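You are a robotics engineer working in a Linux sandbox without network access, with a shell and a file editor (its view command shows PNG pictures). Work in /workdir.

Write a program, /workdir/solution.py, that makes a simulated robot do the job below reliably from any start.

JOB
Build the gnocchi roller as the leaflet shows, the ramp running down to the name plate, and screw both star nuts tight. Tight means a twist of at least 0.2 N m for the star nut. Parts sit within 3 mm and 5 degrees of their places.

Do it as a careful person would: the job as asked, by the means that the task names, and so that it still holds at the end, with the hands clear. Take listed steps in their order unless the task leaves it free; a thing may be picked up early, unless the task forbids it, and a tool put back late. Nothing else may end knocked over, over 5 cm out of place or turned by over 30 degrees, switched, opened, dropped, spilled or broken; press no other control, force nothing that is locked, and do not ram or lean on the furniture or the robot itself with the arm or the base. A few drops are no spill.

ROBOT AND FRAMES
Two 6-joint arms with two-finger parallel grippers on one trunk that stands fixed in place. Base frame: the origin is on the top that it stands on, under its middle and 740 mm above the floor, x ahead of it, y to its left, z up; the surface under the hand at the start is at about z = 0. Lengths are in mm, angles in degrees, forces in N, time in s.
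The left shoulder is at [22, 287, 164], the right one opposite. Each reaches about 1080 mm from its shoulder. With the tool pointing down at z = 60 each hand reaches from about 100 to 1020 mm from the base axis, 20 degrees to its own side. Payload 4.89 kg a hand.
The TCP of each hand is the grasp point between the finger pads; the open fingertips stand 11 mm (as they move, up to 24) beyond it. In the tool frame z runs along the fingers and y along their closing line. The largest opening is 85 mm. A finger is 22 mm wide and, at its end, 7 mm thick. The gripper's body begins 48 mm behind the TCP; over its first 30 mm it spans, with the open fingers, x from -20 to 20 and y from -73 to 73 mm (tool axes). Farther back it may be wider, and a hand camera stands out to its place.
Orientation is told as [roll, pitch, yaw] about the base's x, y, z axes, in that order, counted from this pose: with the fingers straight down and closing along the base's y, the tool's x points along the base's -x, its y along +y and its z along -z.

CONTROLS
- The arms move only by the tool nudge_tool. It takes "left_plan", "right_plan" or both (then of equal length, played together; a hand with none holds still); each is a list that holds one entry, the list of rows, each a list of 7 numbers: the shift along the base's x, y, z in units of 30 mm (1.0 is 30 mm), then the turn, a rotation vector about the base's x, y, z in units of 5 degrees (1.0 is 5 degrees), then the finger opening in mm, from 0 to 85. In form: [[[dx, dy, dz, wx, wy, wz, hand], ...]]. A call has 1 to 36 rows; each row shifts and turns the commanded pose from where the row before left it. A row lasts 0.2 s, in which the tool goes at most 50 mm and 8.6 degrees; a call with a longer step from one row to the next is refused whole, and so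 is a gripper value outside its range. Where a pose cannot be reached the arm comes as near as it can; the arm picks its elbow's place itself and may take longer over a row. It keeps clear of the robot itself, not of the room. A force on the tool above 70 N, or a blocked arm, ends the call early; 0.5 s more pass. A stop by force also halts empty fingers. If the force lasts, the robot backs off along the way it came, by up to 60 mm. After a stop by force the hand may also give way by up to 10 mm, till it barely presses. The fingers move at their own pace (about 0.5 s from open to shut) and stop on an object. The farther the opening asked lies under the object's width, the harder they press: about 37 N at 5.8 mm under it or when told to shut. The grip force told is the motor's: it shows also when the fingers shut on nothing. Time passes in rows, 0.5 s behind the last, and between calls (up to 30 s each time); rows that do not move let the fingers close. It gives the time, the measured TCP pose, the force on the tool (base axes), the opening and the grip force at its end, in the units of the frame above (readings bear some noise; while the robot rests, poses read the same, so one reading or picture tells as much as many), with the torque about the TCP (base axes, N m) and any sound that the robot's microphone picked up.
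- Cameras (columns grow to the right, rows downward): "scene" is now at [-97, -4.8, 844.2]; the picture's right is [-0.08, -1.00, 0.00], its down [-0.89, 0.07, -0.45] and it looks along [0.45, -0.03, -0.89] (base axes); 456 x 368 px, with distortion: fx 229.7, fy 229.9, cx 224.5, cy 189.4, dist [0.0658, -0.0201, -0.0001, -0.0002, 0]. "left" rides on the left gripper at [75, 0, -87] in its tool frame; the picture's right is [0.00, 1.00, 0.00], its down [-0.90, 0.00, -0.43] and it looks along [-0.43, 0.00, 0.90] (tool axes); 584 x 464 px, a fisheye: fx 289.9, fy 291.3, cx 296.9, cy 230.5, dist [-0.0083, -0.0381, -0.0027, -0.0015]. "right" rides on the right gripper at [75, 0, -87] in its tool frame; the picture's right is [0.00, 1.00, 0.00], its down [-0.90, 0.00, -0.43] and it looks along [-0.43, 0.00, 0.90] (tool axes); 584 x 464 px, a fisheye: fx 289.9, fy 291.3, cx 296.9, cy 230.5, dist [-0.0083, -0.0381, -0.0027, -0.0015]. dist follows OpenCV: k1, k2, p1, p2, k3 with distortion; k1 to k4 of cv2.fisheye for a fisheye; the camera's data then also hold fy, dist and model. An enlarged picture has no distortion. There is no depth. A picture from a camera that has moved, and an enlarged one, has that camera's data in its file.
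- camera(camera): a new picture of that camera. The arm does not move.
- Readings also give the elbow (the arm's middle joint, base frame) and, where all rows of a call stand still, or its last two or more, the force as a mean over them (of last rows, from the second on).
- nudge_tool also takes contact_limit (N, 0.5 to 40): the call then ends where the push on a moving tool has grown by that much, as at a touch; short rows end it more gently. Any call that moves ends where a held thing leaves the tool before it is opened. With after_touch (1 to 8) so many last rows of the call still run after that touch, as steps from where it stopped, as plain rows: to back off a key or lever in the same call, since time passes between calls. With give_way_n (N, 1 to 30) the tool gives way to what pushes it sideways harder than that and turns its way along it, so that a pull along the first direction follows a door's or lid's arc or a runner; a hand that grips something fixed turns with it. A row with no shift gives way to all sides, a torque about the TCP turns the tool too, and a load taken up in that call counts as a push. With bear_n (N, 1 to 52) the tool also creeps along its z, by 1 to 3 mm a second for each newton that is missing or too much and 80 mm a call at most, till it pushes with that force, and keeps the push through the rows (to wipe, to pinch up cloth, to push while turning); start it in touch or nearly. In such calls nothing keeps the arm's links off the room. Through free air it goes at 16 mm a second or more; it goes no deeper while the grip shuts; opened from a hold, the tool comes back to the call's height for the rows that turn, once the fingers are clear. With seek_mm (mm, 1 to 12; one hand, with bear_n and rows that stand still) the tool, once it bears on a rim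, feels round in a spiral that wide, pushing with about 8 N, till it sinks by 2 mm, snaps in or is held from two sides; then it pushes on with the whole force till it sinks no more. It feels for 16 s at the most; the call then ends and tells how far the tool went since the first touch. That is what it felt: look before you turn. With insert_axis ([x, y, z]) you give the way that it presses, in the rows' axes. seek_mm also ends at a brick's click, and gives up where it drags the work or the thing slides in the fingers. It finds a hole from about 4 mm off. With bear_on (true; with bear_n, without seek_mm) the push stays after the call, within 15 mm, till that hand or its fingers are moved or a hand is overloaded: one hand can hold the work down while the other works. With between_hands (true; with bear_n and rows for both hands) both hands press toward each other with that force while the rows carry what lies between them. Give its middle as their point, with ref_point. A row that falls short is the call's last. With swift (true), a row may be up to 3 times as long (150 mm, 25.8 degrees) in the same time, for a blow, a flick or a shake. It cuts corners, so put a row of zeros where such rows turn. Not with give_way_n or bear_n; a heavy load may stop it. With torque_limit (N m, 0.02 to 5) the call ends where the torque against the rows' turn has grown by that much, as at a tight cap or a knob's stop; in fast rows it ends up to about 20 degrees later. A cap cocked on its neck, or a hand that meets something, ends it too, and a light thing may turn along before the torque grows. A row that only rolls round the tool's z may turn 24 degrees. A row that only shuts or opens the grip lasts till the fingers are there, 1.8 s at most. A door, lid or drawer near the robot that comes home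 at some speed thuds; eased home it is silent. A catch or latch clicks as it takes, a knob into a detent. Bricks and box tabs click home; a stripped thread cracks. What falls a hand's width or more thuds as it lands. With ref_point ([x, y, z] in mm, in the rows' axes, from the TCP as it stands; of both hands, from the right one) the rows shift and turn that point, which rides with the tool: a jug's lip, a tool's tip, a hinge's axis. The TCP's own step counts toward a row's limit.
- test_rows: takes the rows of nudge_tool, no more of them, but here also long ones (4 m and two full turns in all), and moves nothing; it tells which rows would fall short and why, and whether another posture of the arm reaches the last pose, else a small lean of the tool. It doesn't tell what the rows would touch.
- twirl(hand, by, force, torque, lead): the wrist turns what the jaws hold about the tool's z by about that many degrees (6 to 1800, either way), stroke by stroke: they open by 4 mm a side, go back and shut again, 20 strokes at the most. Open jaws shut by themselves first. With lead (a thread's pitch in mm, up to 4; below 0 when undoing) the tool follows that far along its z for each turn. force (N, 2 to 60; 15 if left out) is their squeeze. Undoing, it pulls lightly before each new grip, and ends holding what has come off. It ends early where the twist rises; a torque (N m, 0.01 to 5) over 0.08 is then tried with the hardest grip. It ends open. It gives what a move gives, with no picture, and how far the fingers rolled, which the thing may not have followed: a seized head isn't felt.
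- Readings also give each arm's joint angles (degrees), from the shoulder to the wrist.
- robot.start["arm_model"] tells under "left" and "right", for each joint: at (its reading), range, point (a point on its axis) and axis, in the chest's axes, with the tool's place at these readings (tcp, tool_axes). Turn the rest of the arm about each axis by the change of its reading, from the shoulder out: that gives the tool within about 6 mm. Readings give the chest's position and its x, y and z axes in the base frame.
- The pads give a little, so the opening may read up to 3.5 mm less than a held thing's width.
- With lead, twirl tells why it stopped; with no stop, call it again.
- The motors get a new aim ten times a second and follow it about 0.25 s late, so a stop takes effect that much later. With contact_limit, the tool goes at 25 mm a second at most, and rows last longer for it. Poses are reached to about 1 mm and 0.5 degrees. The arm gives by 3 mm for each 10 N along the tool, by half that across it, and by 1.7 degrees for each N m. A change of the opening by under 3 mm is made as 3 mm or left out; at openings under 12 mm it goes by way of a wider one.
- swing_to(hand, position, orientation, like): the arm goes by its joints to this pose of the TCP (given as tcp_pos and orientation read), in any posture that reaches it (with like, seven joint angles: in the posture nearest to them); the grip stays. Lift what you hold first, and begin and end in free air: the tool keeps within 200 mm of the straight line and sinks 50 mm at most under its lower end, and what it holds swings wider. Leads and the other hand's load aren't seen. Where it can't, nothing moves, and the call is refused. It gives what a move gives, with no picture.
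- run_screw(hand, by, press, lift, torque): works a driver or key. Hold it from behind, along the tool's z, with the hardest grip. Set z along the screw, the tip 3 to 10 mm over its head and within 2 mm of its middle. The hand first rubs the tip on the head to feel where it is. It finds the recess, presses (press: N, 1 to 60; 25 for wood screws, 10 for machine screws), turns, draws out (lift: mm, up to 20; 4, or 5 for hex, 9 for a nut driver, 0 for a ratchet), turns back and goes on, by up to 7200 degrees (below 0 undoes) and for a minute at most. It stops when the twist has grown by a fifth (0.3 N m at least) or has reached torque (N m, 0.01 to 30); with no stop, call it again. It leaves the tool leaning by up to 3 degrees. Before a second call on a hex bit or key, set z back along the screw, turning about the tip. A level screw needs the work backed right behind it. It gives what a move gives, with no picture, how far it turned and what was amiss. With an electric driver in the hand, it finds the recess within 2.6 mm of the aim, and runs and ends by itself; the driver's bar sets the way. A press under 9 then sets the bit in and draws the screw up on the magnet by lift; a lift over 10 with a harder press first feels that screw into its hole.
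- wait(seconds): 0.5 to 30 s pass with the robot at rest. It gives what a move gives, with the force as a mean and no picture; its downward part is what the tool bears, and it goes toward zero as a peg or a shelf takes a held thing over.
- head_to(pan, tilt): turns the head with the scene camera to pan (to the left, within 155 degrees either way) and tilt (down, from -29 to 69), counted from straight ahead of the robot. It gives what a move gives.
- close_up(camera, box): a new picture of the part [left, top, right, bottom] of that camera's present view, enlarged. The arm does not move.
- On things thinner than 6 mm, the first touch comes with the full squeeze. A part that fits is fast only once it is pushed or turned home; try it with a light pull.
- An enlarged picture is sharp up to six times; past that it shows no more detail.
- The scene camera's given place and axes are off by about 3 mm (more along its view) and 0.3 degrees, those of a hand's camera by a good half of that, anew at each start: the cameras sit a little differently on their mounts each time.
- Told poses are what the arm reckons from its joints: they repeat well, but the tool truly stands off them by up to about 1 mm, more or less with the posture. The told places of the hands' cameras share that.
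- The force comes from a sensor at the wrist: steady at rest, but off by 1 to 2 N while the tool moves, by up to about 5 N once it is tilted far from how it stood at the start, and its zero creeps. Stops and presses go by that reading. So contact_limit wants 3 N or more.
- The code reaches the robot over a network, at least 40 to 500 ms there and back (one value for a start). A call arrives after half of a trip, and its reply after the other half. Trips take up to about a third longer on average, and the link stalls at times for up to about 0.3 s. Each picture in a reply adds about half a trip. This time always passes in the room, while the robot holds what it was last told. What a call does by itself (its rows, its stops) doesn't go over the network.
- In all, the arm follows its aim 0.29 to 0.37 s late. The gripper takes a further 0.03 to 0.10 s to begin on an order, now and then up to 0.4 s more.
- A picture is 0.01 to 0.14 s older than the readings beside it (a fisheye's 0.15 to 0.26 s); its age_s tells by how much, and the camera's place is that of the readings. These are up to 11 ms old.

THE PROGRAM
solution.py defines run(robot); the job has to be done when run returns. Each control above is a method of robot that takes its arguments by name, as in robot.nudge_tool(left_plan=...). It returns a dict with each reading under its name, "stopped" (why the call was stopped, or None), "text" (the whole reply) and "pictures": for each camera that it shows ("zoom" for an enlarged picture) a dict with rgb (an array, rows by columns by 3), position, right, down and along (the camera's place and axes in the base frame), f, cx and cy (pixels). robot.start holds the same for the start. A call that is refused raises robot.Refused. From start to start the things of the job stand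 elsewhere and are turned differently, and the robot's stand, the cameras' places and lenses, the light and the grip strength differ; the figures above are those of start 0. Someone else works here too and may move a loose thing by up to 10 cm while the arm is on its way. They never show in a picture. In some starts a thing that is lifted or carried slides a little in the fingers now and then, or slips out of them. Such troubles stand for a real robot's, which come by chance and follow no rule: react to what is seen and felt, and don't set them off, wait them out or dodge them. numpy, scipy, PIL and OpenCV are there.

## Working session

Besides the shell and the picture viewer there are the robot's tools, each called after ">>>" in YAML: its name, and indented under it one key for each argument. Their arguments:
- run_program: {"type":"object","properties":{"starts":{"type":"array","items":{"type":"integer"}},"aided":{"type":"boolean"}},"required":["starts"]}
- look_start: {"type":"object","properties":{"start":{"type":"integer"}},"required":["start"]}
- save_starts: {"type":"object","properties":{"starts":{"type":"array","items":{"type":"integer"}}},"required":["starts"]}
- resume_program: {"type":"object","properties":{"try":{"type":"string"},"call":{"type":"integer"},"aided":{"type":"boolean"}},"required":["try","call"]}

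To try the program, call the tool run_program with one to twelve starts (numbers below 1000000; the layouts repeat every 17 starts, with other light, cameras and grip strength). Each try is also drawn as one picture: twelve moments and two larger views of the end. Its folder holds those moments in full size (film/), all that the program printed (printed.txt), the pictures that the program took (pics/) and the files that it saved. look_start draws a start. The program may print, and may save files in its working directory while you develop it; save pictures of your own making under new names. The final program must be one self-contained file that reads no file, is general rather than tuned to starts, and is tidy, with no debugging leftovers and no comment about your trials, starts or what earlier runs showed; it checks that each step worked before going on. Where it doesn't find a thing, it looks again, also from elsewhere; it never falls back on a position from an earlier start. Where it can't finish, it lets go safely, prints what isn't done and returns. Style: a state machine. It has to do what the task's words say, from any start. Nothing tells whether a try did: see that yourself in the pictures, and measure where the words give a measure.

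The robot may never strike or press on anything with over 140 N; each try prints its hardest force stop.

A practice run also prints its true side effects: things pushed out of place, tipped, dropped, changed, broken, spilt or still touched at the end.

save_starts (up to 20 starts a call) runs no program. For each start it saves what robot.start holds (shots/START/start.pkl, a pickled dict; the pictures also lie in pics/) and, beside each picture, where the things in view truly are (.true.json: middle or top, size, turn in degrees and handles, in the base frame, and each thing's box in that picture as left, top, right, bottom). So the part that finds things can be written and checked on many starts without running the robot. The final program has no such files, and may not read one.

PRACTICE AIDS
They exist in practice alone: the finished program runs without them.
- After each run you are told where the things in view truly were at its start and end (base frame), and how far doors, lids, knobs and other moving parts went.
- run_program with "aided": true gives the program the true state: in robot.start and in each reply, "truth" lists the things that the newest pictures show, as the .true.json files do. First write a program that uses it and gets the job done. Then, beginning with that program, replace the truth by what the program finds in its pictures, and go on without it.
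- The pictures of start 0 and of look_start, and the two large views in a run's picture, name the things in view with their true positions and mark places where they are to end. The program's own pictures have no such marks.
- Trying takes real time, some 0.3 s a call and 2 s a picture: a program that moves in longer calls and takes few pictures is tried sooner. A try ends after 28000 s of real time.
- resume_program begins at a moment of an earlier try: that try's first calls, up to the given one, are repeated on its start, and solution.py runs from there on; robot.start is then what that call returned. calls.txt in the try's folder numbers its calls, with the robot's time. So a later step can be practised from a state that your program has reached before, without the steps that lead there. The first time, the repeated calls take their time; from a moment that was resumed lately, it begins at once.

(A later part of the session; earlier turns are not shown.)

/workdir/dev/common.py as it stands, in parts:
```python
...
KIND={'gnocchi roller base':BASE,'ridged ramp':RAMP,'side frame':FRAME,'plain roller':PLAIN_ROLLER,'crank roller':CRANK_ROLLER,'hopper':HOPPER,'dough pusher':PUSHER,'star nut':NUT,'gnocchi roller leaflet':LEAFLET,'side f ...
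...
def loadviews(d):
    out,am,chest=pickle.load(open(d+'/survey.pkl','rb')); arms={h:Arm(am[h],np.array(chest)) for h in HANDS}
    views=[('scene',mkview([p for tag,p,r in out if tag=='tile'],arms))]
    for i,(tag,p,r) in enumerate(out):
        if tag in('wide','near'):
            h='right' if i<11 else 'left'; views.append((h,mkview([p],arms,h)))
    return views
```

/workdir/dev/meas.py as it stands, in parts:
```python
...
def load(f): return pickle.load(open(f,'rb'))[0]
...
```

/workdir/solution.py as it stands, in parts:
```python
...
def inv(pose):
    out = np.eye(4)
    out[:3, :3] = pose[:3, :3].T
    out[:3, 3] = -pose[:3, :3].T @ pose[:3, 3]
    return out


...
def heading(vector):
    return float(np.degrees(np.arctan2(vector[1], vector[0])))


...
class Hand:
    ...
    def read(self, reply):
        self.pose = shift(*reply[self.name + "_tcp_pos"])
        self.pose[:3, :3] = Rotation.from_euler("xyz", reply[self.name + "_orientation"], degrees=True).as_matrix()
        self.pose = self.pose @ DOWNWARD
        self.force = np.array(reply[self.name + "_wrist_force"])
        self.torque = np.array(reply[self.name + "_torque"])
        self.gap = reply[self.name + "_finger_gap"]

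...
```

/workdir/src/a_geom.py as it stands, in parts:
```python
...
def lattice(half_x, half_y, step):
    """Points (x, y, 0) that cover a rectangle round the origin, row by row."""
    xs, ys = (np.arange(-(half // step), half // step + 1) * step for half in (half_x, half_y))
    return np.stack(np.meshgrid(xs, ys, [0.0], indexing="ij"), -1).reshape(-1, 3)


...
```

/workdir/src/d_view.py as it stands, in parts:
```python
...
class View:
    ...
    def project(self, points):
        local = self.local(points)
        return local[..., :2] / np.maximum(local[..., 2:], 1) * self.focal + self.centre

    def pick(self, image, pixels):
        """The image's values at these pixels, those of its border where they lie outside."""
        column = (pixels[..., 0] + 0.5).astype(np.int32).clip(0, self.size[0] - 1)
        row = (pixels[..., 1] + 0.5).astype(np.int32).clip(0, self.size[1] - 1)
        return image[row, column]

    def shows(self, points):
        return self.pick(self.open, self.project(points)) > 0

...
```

```bash
cd /workdir; cat src/f_kinds.py src/g_world.py
```

```text
# ---------------------------------------------------------------- how things lie, are held and are set in

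Grasp = collections.namedtuple("Grasp", "pose point width cost final")


def grasps(point, closing, approach, width, depth, leans, cost=0.0, final=True):
    """Tool poses that pinch a point along `closing`, with the fingertips `depth` beyond it. The tool comes
    along `approach`, leant about the closing line. Only final grasps are used to set the part in."""
    found = []
    for lean, side in itertools.product(leans, (1, -1)):
        pose = np.eye(4)
        pose[:3, 1] = side * unit(closing)
        pose[:3, 2] = apply(turn(unit(closing) * lean), unit(approach))
        pose[:3, 0] = np.cross(pose[:3, 1], pose[:3, 2])
        pose[:3, 3] = point + pose[:3, 2] * (depth - fingertip(width))
        found.append(Grasp(pose, np.array(point, float), width, cost, final))
    return found


def leans(most, step=15):
    return range(-most, most + 1, step)


def round_grasps(point, width, depth, angles, **options):
    """Grasps from all sides of an upright round piece."""
    return [grasp for angle in range(0, 180, 15) for grasp in grasps(
        point, rot_z(angle)[:3, 0], -UP, width, depth, angles, **options)]


def barrel_grasps(x):
    return [grasp._replace(cost=abs(lean) / 15) for angle in range(0, 360, 10) for lean in (0, -20, 20, -35, 35)
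            for grasp in grasps((x, 0, 0), rot_x(angle)[:3, 1], rot_x(angle)[:3, 2], 35.4, 8, [lean])]


@dataclass(eq=False)
class Kind:
    """A sort of thing. Rests are the ways it can lie, in ranks from the handiest on; likenesses are the
    turns that leave it looking the same; entry is how far it is lowered into its place; sink is how far
    its pegs go into holes when it is upright; seats are a board's holders for parts."""
    name: str
    shape: Shape
    colour: str
    rests: list = field(default_factory=lambda: [[np.eye(4)]])
    likenesses: list = field(default_factory=lambda: [np.eye(4)])
    grasps: list = field(default_factory=list)
    entry: float = 0.0
    sink: float = 0.0
    seats: list = field(default_factory=list)

    def __post_init__(self):
        self.key = self.shape.skin_points[self.shape.skin_colours == self.colour].mean(0)
        self.spread = 6 + 0.3 * self.shape.radius

    def apart(self, a, b):
        """How far two poses are apart, as the largest shift of a corner."""
        corners = self.shape.corners
        return min(np.linalg.norm(apply(a @ like, corners) - apply(b, corners), axis=1).max()
                   for like in self.likenesses)

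    def rank(self, pose):
        return int(np.argmax([max(pose[2, :3] @ rest[2, :3] for rest in rank) for rank in self.rests]))


X, Y = np.eye(3)[:2]
HALF_TURNS = [np.eye(4), rot_z(180)]
BASE = Kind("base", base_shape(), "teal")
LEAFLET = Kind("leaflet", leaflet_shape(), "paper")
MAST = Kind("mast", mast_shape(), "black")
RAMP = Kind("ramp", ramp_shape(), "wood", entry=12, sink=12,
            rests=[[np.eye(4), rot_y(27), rot_y(-27)], [rot_y(90), rot_y(-90)], [rot_x(163.4)]],
            grasps=grasps((0, 6, 15), X, -UP, 54, 6, leans(45)))
FRAME = Kind("side frame", frame_shape(), "cream", likenesses=HALF_TURNS, entry=101,
             rests=[[np.eye(4)], [rot_y(90)]],
             grasps=grasps((0, 0, 65), X, -UP, 16, 12, leans(45))
             + grasps((0, 0, 72), Y, -UP, 78.2, -2, (-55, -45, -35, 35, 45, 55), cost=3))
PLAIN_ROLLER = Kind("plain roller", roller_shape(crank=False), "wood", entry=38, grasps=barrel_grasps(0),
                    likenesses=[half @ rot_x(angle) for half in HALF_TURNS for angle in range(0, 360, 10)])
CRANK_ROLLER = Kind("crank roller", roller_shape(crank=True), "wood", entry=38, grasps=barrel_grasps(12),
                    rests=[[rot_x(-78), rot_x(78)]])
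HOPPER = Kind("hopper", hopper_shape(), "teal", likenesses=HALF_TURNS, entry=16,
              rests=[[np.eye(4)], [rot_x(108)], [rot_x(180)]],
              grasps=grasps((0, 0, 20), Y, -UP, 36.8, 9, leans(45))
              + grasps((0, 0, 24), X, -UP, 50.8, 4, leans(60), cost=2, final=False))
NUT = Kind("star nut", nut_shape(), "black", likenesses=[rot_z(angle) for angle in range(0, 360, 15)], entry=11,
           rests=[[np.eye(4)], [rot_x(angle) for angle in (79, 90, 104, 118)], [rot_x(180)]],
           grasps=round_grasps((0, 0, 35), 26.2, 4, [0])
           + round_grasps((0, 0, 35), 26.2, 3, (-55, -45, -35, -20, 20, 35, 45, 55), final=False)
           + round_grasps((0, 0, 12), 15, 3, (-135, 135), cost=1, final=False))
PUSHER = Kind("dough pusher", pusher_shape(), "brown", likenesses=HALF_TURNS, entry=29,
              rests=[[np.eye(4)], [rot_x(77), rot_y(77), rot_x(109), rot_y(121)], [rot_x(180)]],
              grasps=round_grasps((0, 0, 52), 24, 7, leans(60))
              + grasps((0, 0, 14), X, -UP, 42, 3, (-135, 135), cost=1, final=False)
              + grasps((0, 0, 14), Y, -UP, 28, 3, (-135, 135), cost=1, final=False))
PEGS = (-75, 70), (-5, 70)
FRAME_BOARD = Kind("side frame board", board_shape(PEGS), "board",
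                   seats=[(RAMP, shift(70, 60, BOARD_TOP) @ rot_z(180))] + [(FRAME, shift(*peg, BOARD_TOP)) for peg in PEGS])
ROLLER_BOARD = Kind("roller board", board_shape(), "board",
                    seats=[(CRANK_ROLLER, shift(5, -20, 34) @ rot_z(90) @ rot_x(-78)),
                           (PLAIN_ROLLER, shift(-70, 40, 34) @ rot_z(90))])

Step = collections.namedtuple("Step", "name kind place spins", defaults=[None])

# The leaflet's steps, with each part's place on the base. The crank is on the right, seen from the name plate.
STEPS = [
    Step("ramp", RAMP, shift(0, -20, BASE_TOP)),
    Step("first side frame", FRAME, shift(-ROD_X, ROD_Y, BASE_TOP)),
    Step("second side frame", FRAME, shift(ROD_X, ROD_Y, BASE_TOP)),
    Step("plain roller", PLAIN_ROLLER, shift(0, ROD_Y + SLOT_Y, 85)),
    Step("crank roller", CRANK_ROLLER, shift(0, ROD_Y - SLOT_Y, 85), [rot_x(angle) for angle in leans(50, 10)]),
    Step("hopper", HOPPER, shift(0, ROD_Y, 105)),
    Step("first star nut", NUT, shift(-ROD_X, ROD_Y, 110)),
    Step("second star nut", NUT, shift(ROD_X, ROD_Y, 110)),
    Step("dough pusher", PUSHER, shift(0, ROD_Y, 110)),
]


# ---------------------------------------------------------------- what stands where

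TABLE_MIDDLE, TABLE_REACH = np.array([380.0, 0.0, 0.0]), 620.0
FOUND, SURE = 0.5, 0.66
UNSEEN = Sighting(None, 0.0, 0.0, 0.0)


@dataclass(eq=False)
class Thing:
    """Its pose is None while it is not known to lie anywhere; a mounted thing rides with the base."""
    kind: Kind
    pose: np.ndarray = None
    mounted: bool = False

    @property
    def hulls(self):
        return self.kind.shape.hulls.moved(self.pose)


def merit(sighting):
    return sighting.merit


class Relief:
    """The heights of the broad tops that a thing can lie on."""

    cell = 2.0

    def __init__(self, hulls, floor=0.0):
        self.size = int(2 * TABLE_REACH / self.cell)
        self.heights = np.full((self.size, self.size), floor, np.float32)
        for corners in sorted((solid.corners for solid in hulls.solids), key=lambda c: c[:, 2].max()):
            if corners[:, 2].max() < 180:
                cv2.fillConvexPoly(self.heights, cv2.convexHull(self.cells(corners)), float(corners[:, 2].max()))
        self.heights = cv2.erode(self.heights, np.ones((5, 5)))

    def cells(self, points):
        cells = (points[..., :2] - TABLE_MIDDLE[:2] + TABLE_REACH) / self.cell + 0.5
        return cells.astype(np.int32).clip(0, self.size - 1)

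    def under(self, points):
        cells = self.cells(points)
        return self.heights[cells[..., 1], cells[..., 0]]


class World:
    def __init__(self):
        self.base, self.leaflet = Thing(BASE), Thing(LEAFLET)
        self.boards = [Thing(FRAME_BOARD), Thing(ROLLER_BOARD)]
        self.parts = [Thing(step.kind) for step in STEPS]
        self.mast = Thing(MAST, np.eye(4))

    @property
    def movable(self):
        return [self.base, self.leaflet, *self.boards, *self.parts]

    def standing(self, *without):
        return [thing for thing in self.movable + [self.mast] if thing.pose is not None and thing not in without]

    def loose(self, *without):
        return [part for part in self.standing(*without) if part in self.parts and not part.mounted]

    def hulls(self, *without):
        return sum((thing.hulls for thing in self.standing(*without)), Hulls())

    def put(self, thing, pose):
        if thing is self.base and thing.pose is not None:
            for part in self.parts:
                if part.mounted:
                    part.pose = pose @ inv(thing.pose) @ part.pose
        thing.pose = pose

    def relief(self, thing):
        """What the thing may lie on; till the boards are found, a part is taken to lie on one."""
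        if thing not in self.parts:
            return Relief(Hulls())
        return Relief(self.hulls(thing, *self.loose()), BOARD_TOP * any(board.pose is None for board in self.boards))

    def likely_spots(self, thing, view, middle=TABLE_MIDDLE, reach=TABLE_REACH, count=4):
        """Places where the picture shows the thing's colour and no known thing accounts for it."""
        shape, colour = thing.kind.shape, thing.kind.colour
        coloured = shape.skin_points[shape.skin_colours == colour]
        extent = np.sqrt(np.sort(coloured.var(0))[1:].mean())
        step = float(np.clip(extent / 5, 2.5, 8))
        points = middle * [1, 1, 0] + lattice(reach, reach, step)
        points[:, 2] = self.relief(thing).under(points) + np.abs(coloured[:, 2]).mean()
        view = view.without([apply(part.pose, part.kind.shape.corners) for part in self.loose(thing)])
        paint = view.pick(view.paints[colour], view.project(points)) * view.shows(points)
        for other in self.standing(thing):
            showing = np.flatnonzero(paint > 0.1)
            behind = unit(points[showing] - view.eye) * 250 * (other.kind.colour in (colour, "paper"))
            paint[showing] *= ~other.hulls.hides(points[showing] + behind, view.eye, 3.0)
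        side = int(np.sqrt(len(points)))
        paint = cv2.GaussianBlur(paint.reshape(side, side), (0, 0), 0.8 * extent / step, borderType=cv2.BORDER_CONSTANT)
        spots = []
        while len(spots) < count and paint.max() > 0.1:
            row, column = np.unravel_index(paint.argmax(), paint.shape)
            spots.append(points[row * side + column])
            cv2.circle(paint, (int(column), int(row)), int(1.5 * extent / step + 2), 0, -1)
        return spots

    def search(self, thing, view, spots, ranks=1):
        """The best sighting of a thing near any of these spots, lying in any way of the first ranks."""
        kind, shape = thing.kind, thing.kind.shape
        others, relief = self.hulls(thing), self.relief(thing)
        view = view.without([apply(part.pose, part.kind.shape.corners) for part in self.loose(thing)])
        step = float(np.clip(shape.radius / 18, 2.5, 8))
        feet = np.r_[some(shape.corners, 40), some(shape.skin_points, 60)]
        candidates = []
        for spot, rest in itertools.product(spots, itertools.chain(*kind.rests[:ranks])):
            upright = rest[2, 2] > 0.999
            period = 360 / sum(like[2, 2] > 0.999 for like in kind.likenesses) if upright else 360
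            shifts = spot + lattice(kind.spread, kind.spread, step)
            for yaw in np.arange(0, max(period, 60), np.clip(110 * step / shape.radius, 4, 15)):
                pose = rot_z(yaw) @ rest @ shift(*-kind.key)
                low = apply(pose, feet)
                shifts[:, 2] = (relief.under(low + shifts[:, None]) - low[:, 2]).max(1) - kind.sink * upright
                merits = rate_shifts(shape, pose, shifts, view, others, step)
                candidates.append((merits.max(), shift(*shifts[merits.argmax()]) @ pose, upright))
        tried, best = [], UNSEEN
        for _, pose, upright in sorted(candidates, key=lambda candidate: -candidate[0])[:120]:
            if len(tried) < 10 and all(kind.apart(pose, other) > 2.5 * step for other in tried):
                tried.append(pose)
                tilt = 0.5 if upright else 6.0
                sighting = fit(shape, pose, view, others, [6, 6, 1.5, tilt, tilt, 8],
                               reaches=(1.5 * step, step, 2, 1.2, 0.8))
                sunk = np.mean(others.distance(apply(sighting.pose, shape.skin_points)) < -4)
                if sighting.merit > best.merit and (sunk < 0.06 or thing not in self.parts):
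                    best = sighting
        return best

    def find(self, thing, view, ranks=2):
        """Searches at the thing's last place and round it, then on the boards, then all over the table."""
        areas = [(board.pose[:3, 3], 200.0, 3) for board in self.boards if board.pose is not None]
        areas = areas * (thing in self.parts) + [(TABLE_MIDDLE, TABLE_REACH, 4)]
        best = UNSEEN
        if thing.pose is not None:
            best = self.search(thing, view, [apply(thing.pose, thing.kind.key)], ranks)
            areas.insert(0, (thing.pose[:3, 3], 140.0 + thing.kind.spread, 2))
        for area in areas:
            if best.merit < SURE:
                best = max(best, self.search(thing, view, self.likely_spots(thing, view, *area), ranks), key=merit)
        return best

    def find_board(self, board, view):
        """A board is looked for under the first part that it holds."""
        kind, seat = board.kind.seats[0]
        cargo = next(part for part in self.parts if part.kind is kind)
        anchor = self.find(cargo, view, ranks=1)
        if anchor.merit < FOUND:
            return UNSEEN
        guess = anchor.pose @ inv(seat)
        guess = shift(*guess[:2, 3]) @ rot_z(heading(guess[:2, 0]))
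        seen = fit(board.kind.shape, guess, view, self.hulls(board), [3, 3, 1, 0.2, 0.2, 1.5])
        if seen.merit < 0.35:
            return self.search(board, view, anchor.pose[:3, 3] + lattice(90, 90, 90))
        return Sighting(seen.pose, 1.0, 1.0, 1.0)

    def take_stock(self, view):
        """Finds what the view shows of all that has no known place."""
        for thing in (self.leaflet, self.base, *self.boards):
            if thing.pose is None:
                seen = self.find_board(thing, view) if thing in self.boards else self.find(thing, view)
                thing.pose = seen.pose if seen.merit > FOUND else None
        seats = [(kind, board.pose @ seat) for board in self.boards if board.pose is not None
                 for kind, seat in board.kind.seats]
        for part in sorted(self.parts, key=lambda part: -part.kind.shape.radius):
            if part.pose is None:
                seen = self.search(part, view, [apply(seat, kind.key) for kind, seat in seats if kind is part.kind])
                if seen.merit < FOUND:
                    seen = self.find(part, view)
                part.pose = seen.pose if seen.merit > FOUND else None
```

```bash
cd /workdir; cat dev/common.py dev/dbg.py dev/ex3.py dev/t_find.py dev/mech.py dev/t_reach.py; ls runs; ls runs/007_start0
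```

```text
import pickle,time,glob,sys,os,json
for f in sorted(glob.glob('/workdir/src/*.py'))+['/workdir/dev/dbg.py']: exec(compile(open(f).read(),f,'exec'))
KIND={'gnocchi roller base':BASE,'ridged ramp':RAMP,'side frame':FRAME,'plain roller':PLAIN_ROLLER,'crank roller':CRANK_ROLLER,'hopper':HOPPER,'dough pusher':PUSHER,'star nut':NUT,'gnocchi roller leaflet':LEAFLET,'side frame board':FRAME_BOARD,'roller board':ROLLER_BOARD}
MOUNT=shift(*CAMERA_PLACE)@rot_y(-CAMERA_TILT)@rot_z(90)
def mkview(pics,arms,hand=None):
    v=View(pics,np.eye(4),np.array([0.18,0.33]))
    for h in (HANDS if hand is None else (hand,)):
        T=shift(330,260 if h=='left' else -260,580)@DOWNWARD if hand is None else v.told@inv(MOUNT)
        v.mask([apply(T,s.corners) for s in gripper_shape(85).in_view.solids],1.5 if hand else 8)
        if not hand:
            ball=unit(np.array(list(itertools.product((-1,0,1),repeat=3))))
            v.mask([np.r_[a[0]+ball*rr,b[0]+ball*rr] for a,b,rr in arms[h].posture(T[None])[2]],10)
    if not hand: v.mask([s.corners for s in MAST.shape.hulls.solids],8)
    return v
def loadviews(d):
    out,am,chest=pickle.load(open(d+'/survey.pkl','rb')); arms={h:Arm(am[h],np.array(chest)) for h in HANDS}
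    views=[('scene',mkview([p for tag,p,r in out if tag=='tile'],arms))]
    for i,(tag,p,r) in enumerate(out):
        if tag in('wide','near'):
            h='right' if i<11 else 'left'; views.append((h,mkview([p],arms,h)))
    return views


import pickle
np.set_printoptions(precision=2,suppress=True,linewidth=200)
def draw(view,items,others=Hulls()):
    im=view.rgb[:,:,::-1].copy(); im[view.open==0]=im[view.open==0]//4*3+np.array([40,0,0],np.uint8)
    for shape,pose,*txt in items:
        idx=edges_in_view(shape,pose,view,others)
        for q in view.project(apply(pose,shape.edge_points[idx])): cv2.circle(im,tuple((q*16).astype(int)),6,(255,0,255),-1,cv2.LINE_AA,4)
        if txt: cv2.putText(im,txt[0],tuple(view.project(pose[None,:3,3])[0].clip(10,view.size-30).astype(int)),0,0.5,(0,255,255),1)
    return im

def test(b,h,stops):
    poses=[h.pose]
    for s in stops: poses+=list(h.arm.sweep(poses[-1],s,300,60)[1:])
    rows=[[*(q[:3,3]-a[:3,3])/30,*rotvec(q@inv(a))/5,60.] for a,q in zip(poses,poses[1:])]
    r=b.robot.test_rows(**{h.name+'_plan':[np.array(rows).tolist()]})
    return r,len(rows),poses
def run(robot):
    b=Body(robot); L,R=b.hands; print(L.arm.ranges.tolist(),L.arm.root,L.arm.offset,R.arm.offset)
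    for h,s in((L,1),(R,-1)): h.move(shift(z=520-h.aim[2,3])@h.aim,shift(330,260*s,580)@DOWNWARD)
    out=[]
    def go(h,x,y,lean,az,roll,show):
        G=shift(x,y,60)@rot_z(az)@rot_y(lean)@rot_z(roll-az)@DOWNWARD
        r,n,poses=test(b,h,[lifted(G,300),G]); fine=h.arm.posture(np.array(poses))[0].all()
        out.append((h.name,L.pose,R.pose,poses,r['text']))
        if show: print(h.name,x,y,lean,az,roll,n,fine,{k:v for k,v in r.items() if k not in('text','truth')},r['text'][:600])
    go(L,158,306,0,0,0,1); go(L,158,306,25,0,0,1); go(R,158,306,0,0,0,1); go(R,158,306,0,0,90,1)
    rng=np.random.default_rng(0)
    for park in(shift(330,260,580)@DOWNWARD,shift(-50,700,580)@rot_z(80)@DOWNWARD):
        L.move(park)
        for i in range(70):
            h=R if i%2 or park[0,3]<0 else L
            go(h,rng.uniform(60,330),rng.uniform(-60,450),rng.choice([0,0,20,45]),rng.uniform(-180,180),rng.uniform(-120,120),0)
    L.move(shift(330,260,580)@DOWNWARD)
    L.move(shift(300,200,450)@rot_z(45)@rot_y(60)@DOWNWARD,still=2); r=robot.camera(camera='left'); pickle.dump((out,r['pictures']['left'],robot.start['arm_model']),open('reach.pkl','wb'))
    L.move(shift(200,306,300)@DOWNWARD); L.move(shift(120,306,150)@DOWNWARD); print(b.last['stopped'],{k:v for k,v in b.last.items() if not k.startswith(('left_','right_','chest','head')) and k not in('text','truth','pictures')})
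exec(open('/workdir/dev/common.py').read())
TR=pickle.load(open('/workdir/dev/truths.pkl','rb')); COL=pickle.load(open('/workdir/dev/col.pkl','rb'))
for d in sorted(TR):
    if len(sys.argv)>1 and d.split('start')[1] not in sys.argv[1:]: continue
    v=loadviews(d)[0][1]; v.table_tint=np.median([r for dd,vi,c,r in COL if dd==d and vi==0][0]['table'],0)[:2]
    w=World(); line=[]; t0=time.time(); w.take_stock(v)
    off=shift(*([p for n,p in TR[d] if KIND[n] is BASE][0]-w.base.pose)[:3,3])
    for t in w.movable:
        if t.pose is None: line.append('!!%s none'%t.kind.name); continue
        e=min(t.kind.apart((off if t is not w.leaflet else np.eye(4))@t.pose,p) for n,p in TR[d] if KIND[n] is t.kind)
        line.append('%s%s e%.0f m%.0f'%('!!' if e>12 else '',t.kind.name[:3],e,judge(t.kind.shape,t.pose,v,w.hulls(t)).merit*100))
    print(d[-7:],'%.0fs'%(time.time()-t0),' | '.join(line),flush=True)
    cv2.imwrite('/workdir/view/f%s.png'%d.split('start')[1],draw(v,[(t.kind.shape,t.pose,t.kind.name) for t in w.standing()]))

SH={'gnocchi roller base':base_shape(),'ridged ramp':ramp_shape(),'side frame':frame_shape(),'plain roller':roller_shape(0),'crank roller':roller_shape(1),'hopper':hopper_shape(),'dough pusher':pusher_shape(),'star nut':nut_shape()}
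def tpose(t):
    s=SH[t['name']]; R=rot_z(t['yaw'])
    if t['name']=='crank roller': R=R@rot_x(-78)
    return shift(*t['centre'])@R@shift(*-s.middle)
class M:
    def __init__(s,robot):
        s.b=Body(robot); s.L,s.R=s.b.hands; s.r=robot; s.n=0; s.placed=Hulls(); s.log=[]
    def T(s,name):
        return [tpose(t) for t in s.truth if t['name']==name]
    def say(s,tag,h,stop=None):
        print(tag,h.name,'pos',h.pose[:3,3],'aim-',untwist(inv(h.pose)@h.aim),'F',h.force,'T',h.torque,'gap',h.gap,stop or '')
    def pic(s,tag,v,items,oth=Hulls()):
        s.n+=1; cv2.imwrite('m%02d_%s.png'%(s.n,tag),draw(v,items,oth))
    def best(s,h,poses):
        P=np.array(poses); fine,roll,_=h.arm.posture(P); return int(np.argmin(np.abs(roll)+1000*~fine))
    def far(s,h,hov,**k):
        a=shift(z=330-h.aim[2,3])@h.aim; b=shift(z=330-hov[2,3])@hov
        h.follow([*straight(h.aim,a)[1:],*h.arm.sweep(a,b)[1:],*straight(b,hov)[1:]],**k)
    def pick(s,h,name,pose,grasps,opening,width,squeeze=8,goal=None):
        shape=SH[name]; i=s.best(h,[(pose if goal is None else s.base@goal)@g for g in grasps]); g=grasps[i]
        G=pose@g; hov=G@shift(z=-70)
        s.far(h,hov,opening=opening,still=2)
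        v=h.look(apply(pose,shape.corners))
        f=fit(shape,pose,[v],Hulls(),[3,3,.5,.3,.3,2]); print(name,'seen',untwist(inv(pose)@f.pose),round(f.edges,2)); s.pic('pre_'+name[:5],v,[(shape,f.pose)])
        G=f.pose@g; h.move(G@shift(z=-30)); h.settle(G@shift(z=-30),0.4); G=h.aim@shift(z=30); st=h.move(G,step=5,contact_limit=8); s.say('at grasp',h,st)
        h.grip(width-squeeze); s.say('gripped',h)
        held=inv(h.pose)@f.pose; held=shift(y=-apply(held,g[:3,3])[1])@held
        st=h.move(lifted(h.aim,40),step=5,contact_limit=25); s.say('lifted',h,st)
        h.move(lifted(h.aim,120),still=3); s.say('up',h)
        return held
    def place(s,h,name,held,goals,entry,release,last=True):
        shape=SH[name]; i=s.best(h,[s.base@g@inv(held) for g in goals]); goal=goals[i]
        hov=lifted(s.base@goal,entry+12)@inv(held)
        s.far(h,hov,still=3); s.say('hover',h)
        B=SH['gnocchi roller base']
        v=h.look(np.r_[apply(s.base,B.corners),apply(h.pose@held,shape.corners)])
        f=fit(shape,h.pose@held,[v],Hulls(),[2,.5,2,1,2,1],h.pose); print(' held',untwist(inv(h.pose)@f.pose@inv(held)),round(f.edges,2),round(f.length))
        oth=shape.hulls.moved(f.pose)+s.placed.moved(s.base)
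        fb=fit(B,s.base,[v],oth,[3,3,.5,.2,.2,1.5]); print(' base',untwist(inv(s.base0)@fb.pose),round(fb.edges,2),round(fb.length))
        s.pic('ins_'+name[:5],v,[(shape,f.pose)]); s.pic('insb',v,[(B,fb.pose)],oth)
        held=inv(h.pose)@f.pose; s.base=fb.pose
        h.settle(lifted(s.base@goal,entry+3)@inv(held)); s.say('settled',h)
        st=h.move(lifted(h.aim,-entry-6),step=3,contact_limit=8); s.say('down',h,st)
        print(' above goal',untwist(inv(s.base@goal)@h.pose@held))
        s.placed=s.placed+shape.hulls.moved(goal)
        if last: s.leave(h,name,goal,release)
        return goal
    def leave(s,h,name,goal,release):
        shape=SH[name]; h.grip(release); s.say('released',h)
        h.move(h.aim@shift(z=-60),step=15,still=2)
        v=h.look(apply(s.base,SH['gnocchi roller base'].corners)); f=fit(shape,s.base@goal,[v],Hulls(),[3,3,3,3,3,3]); s.pic('done',v,[(shape,f.pose)])
        print(' done',untwist(inv(s.base@goal)@f.pose),round(f.edges,2))
    def park(s,h):
        h.move(shift(z=400-h.aim[2,3])@h.aim); h.follow(h.arm.sweep(h.aim,shift(330,260 if h.name=='left' else -260,580)@DOWNWARD)[1:])
def down(x,y,z,yaw): return [shift(x,y,z)@rot_z(yaw+a)@DOWNWARD for a in(0,180)]
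def run(robot):
    m=M(robot); L,R=m.L,m.R
    for h in(L,R): m.park(h)
    m.b.call('head_to',pan=0,tilt=62); m.truth=robot.camera(camera='scene')['truth']
    m.base=m.base0=m.T('gnocchi roller base')[0]
    held=m.pick(R,'ridged ramp',m.T('ridged ramp')[0],down(0,5,10+fingertip(54),90),63,54,goal=shift(0,-20,20))
    m.place(R,'ridged ramp',held,[shift(0,-20,20)],12,62)
    for p,x in zip(m.T('side frame'),(-49,49)):
        held=m.pick(R,'side frame',p,down(0,0,55+fingertip(16),90),36,16)
        m.place(R,'side frame',held,[shift(x,15,20)@rot_z(a) for a in(0,180)],101,30)
    m.park(R)
    held=m.pick(L,'plain roller',m.T('plain roller')[0],down(0,0,-8+fingertip(35),0),50,35.6)
    m.place(L,'plain roller',held,[shift(0,33.5,85)@rot_z(a) for a in(0,180)],38,45)
    g=[rot_x(78-15)@t for t in down(0,0,-8+fingertip(35),0)]
    held=m.pick(L,'crank roller',m.T('crank roller')[0],g,50,35.6,goal=shift(0,-3.5,85)@rot_x(-13))
    m.place(L,'crank roller',held,[shift(0,-3.5,85)@rot_x(-13)],38,42)
    m.park(L)
    held=m.pick(R,'hopper',m.T('hopper')[0],down(0,0,10+fingertip(37),0),55,36.8)
    m.place(R,'hopper',held,[shift(0,15,105)@rot_z(a) for a in(0,180)],16,50)
    pickle.dump((m.base,m.truth),open('state.pkl','wb'))
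    for h,p,x in zip((R,R),m.T('star nut'),(-49,49)):
        held=m.pick(h,'star nut',p,down(0,0,31+fingertip(24),0)+down(0,0,31+fingertip(24),60)+down(0,0,31+fingertip(24),120),44,24)
        m.place(h,'star nut',held,[shift(x,15,110)@rot_z(a) for a in range(0,360,30)],11,50,last=False)
        for k in range(5):
            r=m.b.call('twirl',hand=h.name,by=1080,force=15,torque=0.3,lead=1); h.aim=h.pose; m.say('twirl',h); print(r['stopped'],'|',{k:v for k,v in r.items() if not k.startswith(('left_','right_','chest','head')) and k not in('text','truth','pictures')})
            v=h.look(apply(m.base@shift(x,15,110),SH['star nut'].corners)); m.pic('tw',v,[])
            if r['stopped']: break
        h.opening=h.gap
        m.leave(h,'star nut',shift(x,15,110),44); m.park(h)
    held=m.pick(L,'dough pusher',m.T('dough pusher')[0],down(0,0,45+fingertip(22),0),44,22)
    m.place(L,'dough pusher',held,[shift(0,15,110)@rot_z(a) for a in(0,180)],29,40)
    m.park(L)
    L.move(shift(100,280,300)@DOWNWARD)
    print(m.b.last['text'][:700]); L.aim=L.pose; m.park(L)
    L.move(shift(400,150,450)@rot_z(60)@rot_y(50)@DOWNWARD,still=2); r=robot.camera(camera='left'); pickle.dump(r,open('mast.pkl','wb'))
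    m.park(L)
exec(open('/workdir/dev/common.py').read())
import re
out,pic,am=pickle.load(open('/workdir/runs/011_start1/reach.pkl','rb'))
arms={h:Arm(am[h],np.array([0,0,164.])) for h in HANDS}
g=gripper_shape(60)
rows=[]
for hn,LP,RP,poses,text in out:
    a=arms[hn]; on='left' if hn=='right' else 'right'; o=arms[on]; OP=LP if on=='left' else RP
    P=np.array(poses[-2:]); fine,roll,c,r=a.balls(P); _,_,oc,orr=o.balls(OP[None]); oc=oc[0]
    pts=np.array([apply(p,g.skin_points) for p in P])
    def col(root): return np.array([[root[0],root[1],z] for z in range(0,200,20)])
    def d(A,ra,B,rb): return (np.linalg.norm(A[:,:,None]-B,axis=3)-np.reshape(ra,(1,-1,1))-rb).min((1,2))
    own=[ (np.linalg.norm(pts[i][:,None]-c[i][:30],axis=2)-r[:30]).min() for i in range(2)]
    ownw=[ (np.linalg.norm(c[i][-14:,None]-c[i][:22],axis=2)-r[:22]-r[-14:,None]).min() for i in range(2)]
    mast=np.array([[0,0,z] for z in range(0,250,20)]+[[-(z-200)*0.2,0,z] for z in range(250,850,20)])
    m=dict(g_oth=d(pts,0,oc,orr),a_oth=d(c,r,oc,orr),g_own=np.array(own),w_own=np.array(ownw),g_col=np.minimum(d(pts,0,col(a.root),60),d(pts,0,col(o.root),60)),g_mast=d(pts,0,mast,24),a_mast=d(c,r,mast,24))
    why='ok' if 'every' in text else re.sub(r'.*\(row \d+: ','',text)[:70]
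    rows.append((why[:30],hn[0],fine.all(),{k:int(v.min()) for k,v in m.items() if v.min()<70},poses[-1][:2,3].round(),why[30:]))
rows.sort(key=lambda r:(r[0],min(r[3].values()) if r[3] else 99))
n=0
for r in rows:
    if r[0]=='ok' and (not r[3] or min(r[3].values())>35) and r[2]: n+=1; continue
    print(*r)
print(n,'plain ok')
im=cv2.resize(pic['rgb'][:,:,::-1],None,fx=2,fy=2,interpolation=cv2.INTER_CUBIC); C=camera_pose(pic)
for z in range(0,900,50):
    for x,c in((0,(255,0,255)),(-100,(0,255,255)),(50,(0,255,0))):
        q=lens_pixels(pic,apply(inv(C),[[x,0,z]]))[0]*2+0.5; cv2.circle(im,tuple(q.astype(int)),2,c,-1)
cv2.imwrite('/workdir/view/a.png',im[:640,200:])
002_start1
003_start1
004_start1
005_start1
006_start1
007_start0
007_start15
007_start16
007_start2
007_start3
007_start4
007_start7
007_start8
007_start9
008_start9
009_start9
010_start9
011_start1
calls.txt
film
film.png
pics
printed.txt
solution.py
survey.pkl
```

View /workdir/start0/pics/000_scene.png

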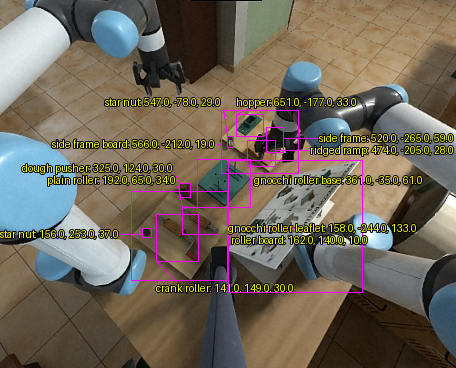

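```bash
cd /workdir; export OMP_NUM_THREADS=1 OPENBLAS_NUM_THREADS=1; python3 dev/t_find.py 7; python3 - <<'E'
import pickle,numpy as np
exec(open('/workdir/dev/common.py').read())
TR=pickle.load(open('/workdir/dev/truths.pkl','rb'))
for d in sorted(TR):
    B=[p for n,p in TR[d] if KIND[n] is BASE][0]
    print(d[-7:],'base',B[:2,3],round(heading(B[:2,0])), ' | '.join('%s %s %d'%(n[:6],(inv(B)@p)[:2,3].round(),round(heading((inv(B)@p)[:2,0]))) for n,p in TR[d] if 'board' in n or 'leaf' in n))
E
cat runs/007_start0/solution.py | sed -n '/^def run/,$p'
```

```text
_start7 36s bas e0 m79 | lea e7 m83 | sid e2 m64 | !!rol e349 m77 | ram e1 m93 | sid e1 m82 | sid e2 m76 | pla e3 m83 | cra e7 m68 | hop e6 m71 | sta e6 m67 | sta e2 m84 | dou e6 m80
_start0 base [361. -35.] 135 side f [-270.  -20.] 0 | gnocch [ -2. 284.] -3 | roller [264.  17.] 7
start15 base [430.  20.] 90 side f [-275.  -21.] -1 | gnocch [-82. 260.] 2 | roller [278.  14.] -3
start16 base [445.  48.] 94 side f [-298.   16.] -4 | gnocch [ 26. 264.] -4 | roller [239. -15.] -7
_start2 base [364.  45.] 49 side f [-287.   46.] -4 | gnocch [ 28. 263.] 11 | roller [258.  41.] -5
_start3 base [433.  53.] 91 side f [-303.  -12.] -1 | gnocch [-55. 264.] -2 | roller [234. -46.] -7
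_start4 base [451.  35.] 98 side f [-282.   41.] -8 | gnocch [-60. 284.] -8 | roller [250. -62.] -12
_start7 base [432.  30.] 91 side f [-280.  -13.] -1 | gnocch [-47. 250.] 4 | roller [263. -39.] -1
_start8 base [430.  20.] 90 side f [-270.  -20.] 0 | gnocch [-65. 246.] -3 | roller [279. -58.] 1
_start9 base [325.   0.] 135 side f [-270.  -20.] 0 | gnocch [-47. 287.] -5 | roller [280.   1.] -13
def run(robot):
    b=Bot(robot); out=[]
    truth={}
    def note(r):
        for t in r.get('truth') or []: truth[(t['name'],tuple(t['centre']))]=t
    def keep(tag,r,key):
        out.append((tag,r['pictures'][key],{k:v for k,v in r.items() if k not in('pictures','text')})); note(r)
    note(robot.start)
    for h,s in(('left',1),('right',-1)):
        p,R=b.pose(h); b.move(h,[p[0],p[1],520]); b.move(h,[330,s*260,580])
    b.last=robot.head_to(pan=0,tilt=62)
    r=robot.camera(camera='scene'); keep('scene',r,'scene'); P=r['pictures']['scene']
    for x in(150,510):
        for y in(-320,0,320):
            q=proj(P,[[x+a*190,y+c*175,0] for a in(-1,1) for c in(-1,1)])
            keep('tile',robot.close_up(camera='scene',box=[int(q[:,0].min()),int(q[:,1].min()),int(q[:,0].max())+1,int(q[:,1].max())+1]),'zoom')
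    T=list(truth.values())
    def of(n): return [np.array(t['centre']) for t in T if t['name']==n]
    base=of('gnocchi roller base')[0]
    fb=(of('ridged ramp')[0]+of('hopper')[0])/2; rb=(of('plain roller')[0]+of('crank roller')[0])/2
    nuts=sorted(of('star nut'),key=lambda c:c[1])
    def lookat(h,c,dist,half,yaw,pitch,tag):
        p,R=lookpose(c,dist,yaw,pitch); b.move(h,[p[0],p[1],max(p[2],b.pose(h)[0][2]-100)],R); b.move(h,p,R); b.move(h,p,R)
        keep(tag,robot.close_up(camera=h,box=[297-half,230-half,297+half,230+half]),'zoom')
    lookat('right',fb,420,140,0,10,'wide')
    lookat('right',of('side frame')[0],240,110,60,0,'near')
    lookat('right',nuts[0],200,100,-60,0,'near')
    lookat('right',base,330,110,-90,0,'near')
    p,R=b.pose('right'); b.move('right',[p[0],p[1],450],R0); b.move('right',[330,-260,580])
    lookat('left',(rb*2+nuts[-1])/3,420,140,-20,10,'wide')
    lookat('left',of('dough pusher')[0],220,110,-80,0,'near')
    lookat('left',nuts[-1],200,100,-30,0,'near')
    pickle.dump((out,robot.start['arm_model'],robot.start['chest position']),open('survey.pkl','wb'))
```

View /workdir/view/f7.png

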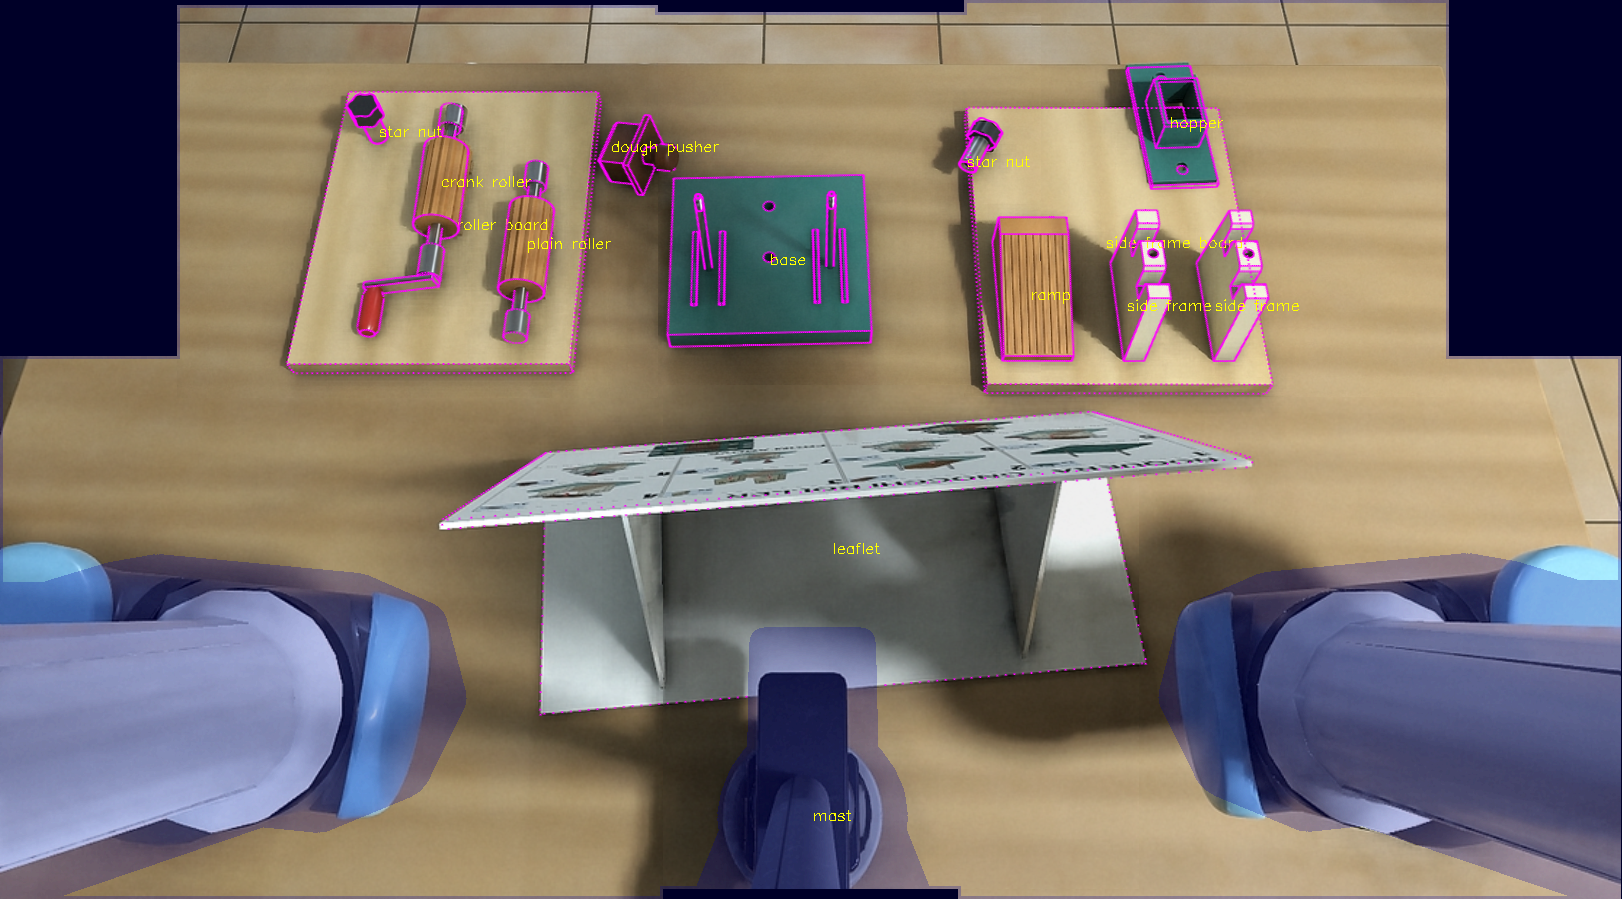

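```bash
cd /workdir; export OMP_NUM_THREADS=1 OPENBLAS_NUM_THREADS=1; python3 - <<'E'
exec(open('/workdir/dev/common.py').read())
COL=pickle.load(open('/workdir/dev/col.pkl','rb'))
def mode(v,pts):
    t=v.pick(v.tint,v.project(pts))[v.shows(pts),:2]; m=np.array([0.18,0.33])
    for s in (3,2,1,1,1,1):
        m=np.average(t,axis=0,weights=np.exp(-(((t-m)/[0.04*s,0.06*s])**2).sum(1))+1e-9)
    return m
for d in sorted({c[0] for c in COL}):
    V=loadviews(d); out=[]
    for vi in (0,1,4,5):
        r=[r for dd,i,c,r in COL if dd==d and i==vi]
        if not r or 'table' not in r[0]: continue
        out.append('%s %s'%(np.median(r[0]['table'],0)[:2],mode(V[vi][1],TABLE_MIDDLE+lattice(200,350,8))))
    print(d[-7:],' | '.join(out), V[1][1].size)
E
tail -n 2 runs/011_start1/printed.txt | cut -c1-600; head -n 3 runs/011_start1/printed.txt | cut -c1-700; grep -h "twist\|rolled" runs/010_start9/printed.txt | cut -c1-300; python3 -c "
import pickle;s=pickle.load(open('/workdir/shots/0/start.pkl','rb'));print(s.keys());print({k:v for k,v in s['pictures']['scene'].items() if k!='rgb'})"
```

```text
_start0 [0.18 0.31] [0.18 0.32] | [0.16 0.32] [0.16 0.33] | [0.14 0.27] [0.15 0.29] | [0.17 0.32] [0.17 0.32] [584 584]
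start15 [0.23 0.37] [0.22 0.36] | [0.19 0.33] [0.18 0.33] | [0.18 0.3 ] [0.18 0.31] | [0.19 0.33] [0.17 0.33] [584 584]
start16 [0.16 0.32] [0.15 0.32] | [0.19 0.35] [0.17 0.34] | [0.17 0.31] [0.17 0.31] | [0.17 0.29] [0.14 0.27] [584 584]
_start2 [0.22 0.41] [0.21 0.4 ] | [0.2  0.43] [0.2  0.43] | [0.2  0.41] [0.2 0.4] | [0.23 0.4 ] [0.21 0.38] [584 584]
_start3 [0.19 0.31] [0.18 0.31] | [0.17 0.3 ] [0.15 0.3 ] | [0.15 0.27] [0.15 0.28] | [0.16 0.28] [0.15 0.27] [584 584]
_start4 [0.17 0.28] [0.17 0.28] | [0.16 0.28] [0.15 0.27] | [0.15 0.24] [0.14 0.25] | [0.14 0.23] [0.12 0.23] [584 584]
_start7 [0.14 0.31] [0.13 0.3 ] | [0.17 0.3 ] [0.16 0.3 ] | [0.16 0.28] [0.16 0.29] | [0.1  0.27] [0.08 0.26] [584 584]
_start8 [0.18 0.33] [0.18 0.33] | [0.22 0.32] [0.21 0.32] | [0.21 0.3 ] [0.21 0.31] | [0.17 0.34] [0.16 0.34] [584 584]
_start9 [0.23 0.38] [0.22 0.38] | [0.23 0.37] [0.23 0.38] | [0.22 0.34] [0.22 0.34] | [0.15 0.34] [0.15 0.34] [584 584]
right 158 306 0 0 90 5 True {'stopped': None, 'right hand would fall short': 'row 4, 5 (row 4: the arm would meet the other arm; short by 34.0 mm and 0.0 degrees; no clear posture reaches the last pose from here)', 'pictures': {}} right hand would fall short: row 4, 5 (row 4: the arm would meet the other arm; short by 34.0 mm and 0.0 degrees; no clear posture reaches the last pose from here)
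None {'stopped': None, 'time': 55.4, "left joints allow a turn about the tool's z of": [160.0, -180.0]}
[[-170.0, 170.0], [-95.0, 112.0], [0.0, 0.0], [2.0, 164.0], [-66.0, 273.0], [-170.0, 170.0], [-175.0, 175.0]] [ 60.  420.1 163.8] -134.04025000000004 134.03861
left 158 306 0 0 0 3 False {'stopped': None, 'left hand would fall short': "row 2, 3 (row 2: the arm would meet the robot's body; short by 27.0 mm and 0.0 degrees; no clear posture reaches the last pose from here; it does with the tool turned by [21.0, 21.0, 0.0] degrees about the base axes)", 'pictures': {}} left hand would fall short: row 2, 3 (row 2: the arm would meet the robot's body; short by 27.0 mm and 0.0 degrees; no clear posture reaches the last pose from here; it does with the tool turned by [21.0, 21.0, 0.0] degrees about the base axes)
left 158 306 25 0 0 3 False {'stopped': None, 'left hand would fall short': "row 2, 3 (row 2: the arm would meet the robot's body; short by 4.0 mm and 0.0 degrees; no clear posture reaches the last pose from here; it does with the tool turned by [10.0, 11.0, -4.0] degrees about the base axes)", 'pictures': {}} left hand would fall short: row 2, 3 (row 2: the arm would meet the robot's body; short by 4.0 mm and 0.0 degrees; no clear posture reaches the last pose from here; it does with the tool turned by [10.0, 11.0, -4.0] degrees about the base axes)
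None | {'stopped': None, 'time': 391.0, 'fingers rolled': 1060.0, 'strokes': 7}
None | {'stopped': None, 'time': 453.5, 'fingers rolled': 900.0, 'strokes': 6}
the twist at the wrist rose to the torque asked for | {'stopped': 'the twist at the wrist rose to the torque asked for', 'time': 487.1, 'fingers rolled': 201.0, 'strokes': 4}
the jaws are shut, and hold nothing | {'stopped': 'the jaws are shut, and hold nothing', 'time': 541.1, 'fingers rolled': 0.0, 'strokes': 0}
dict_keys(['stopped', 'text', 'time', 'left_tcp_pos', 'left_orientation', 'left_wrist_force', 'left_torque', 'left_finger_gap', 'left_gripper_force', 'left_joint angles', 'left_elbow', 'right_tcp_pos', 'right_orientation', 'right_wrist_force', 'right_torque', 'right_finger_gap', 'right_gripper_force', 'right_joint angles', 'right_elbow', 'chest position', 'chest axes', 'head pan, tilt', 'pictures', 'arm_model'])
{'position': array([-97. ,  -4.8, 844.2]), 'right': array([-0.0767, -0.9971,  0.    ]), 'down': array([-0.8881,  0.0683, -0.4546]), 'along': array([ 0.4533, -0.0349, -0.8907]), 'f': 229.7, 'cx': 224.5, 'cy': 189.4, 'fy': 229.9, 'dist': array([ 0.0658, -0.0201, -0.0001, -0.0002,  0.    ]), 'model': 'radial', 'age_s': 0.111}
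```

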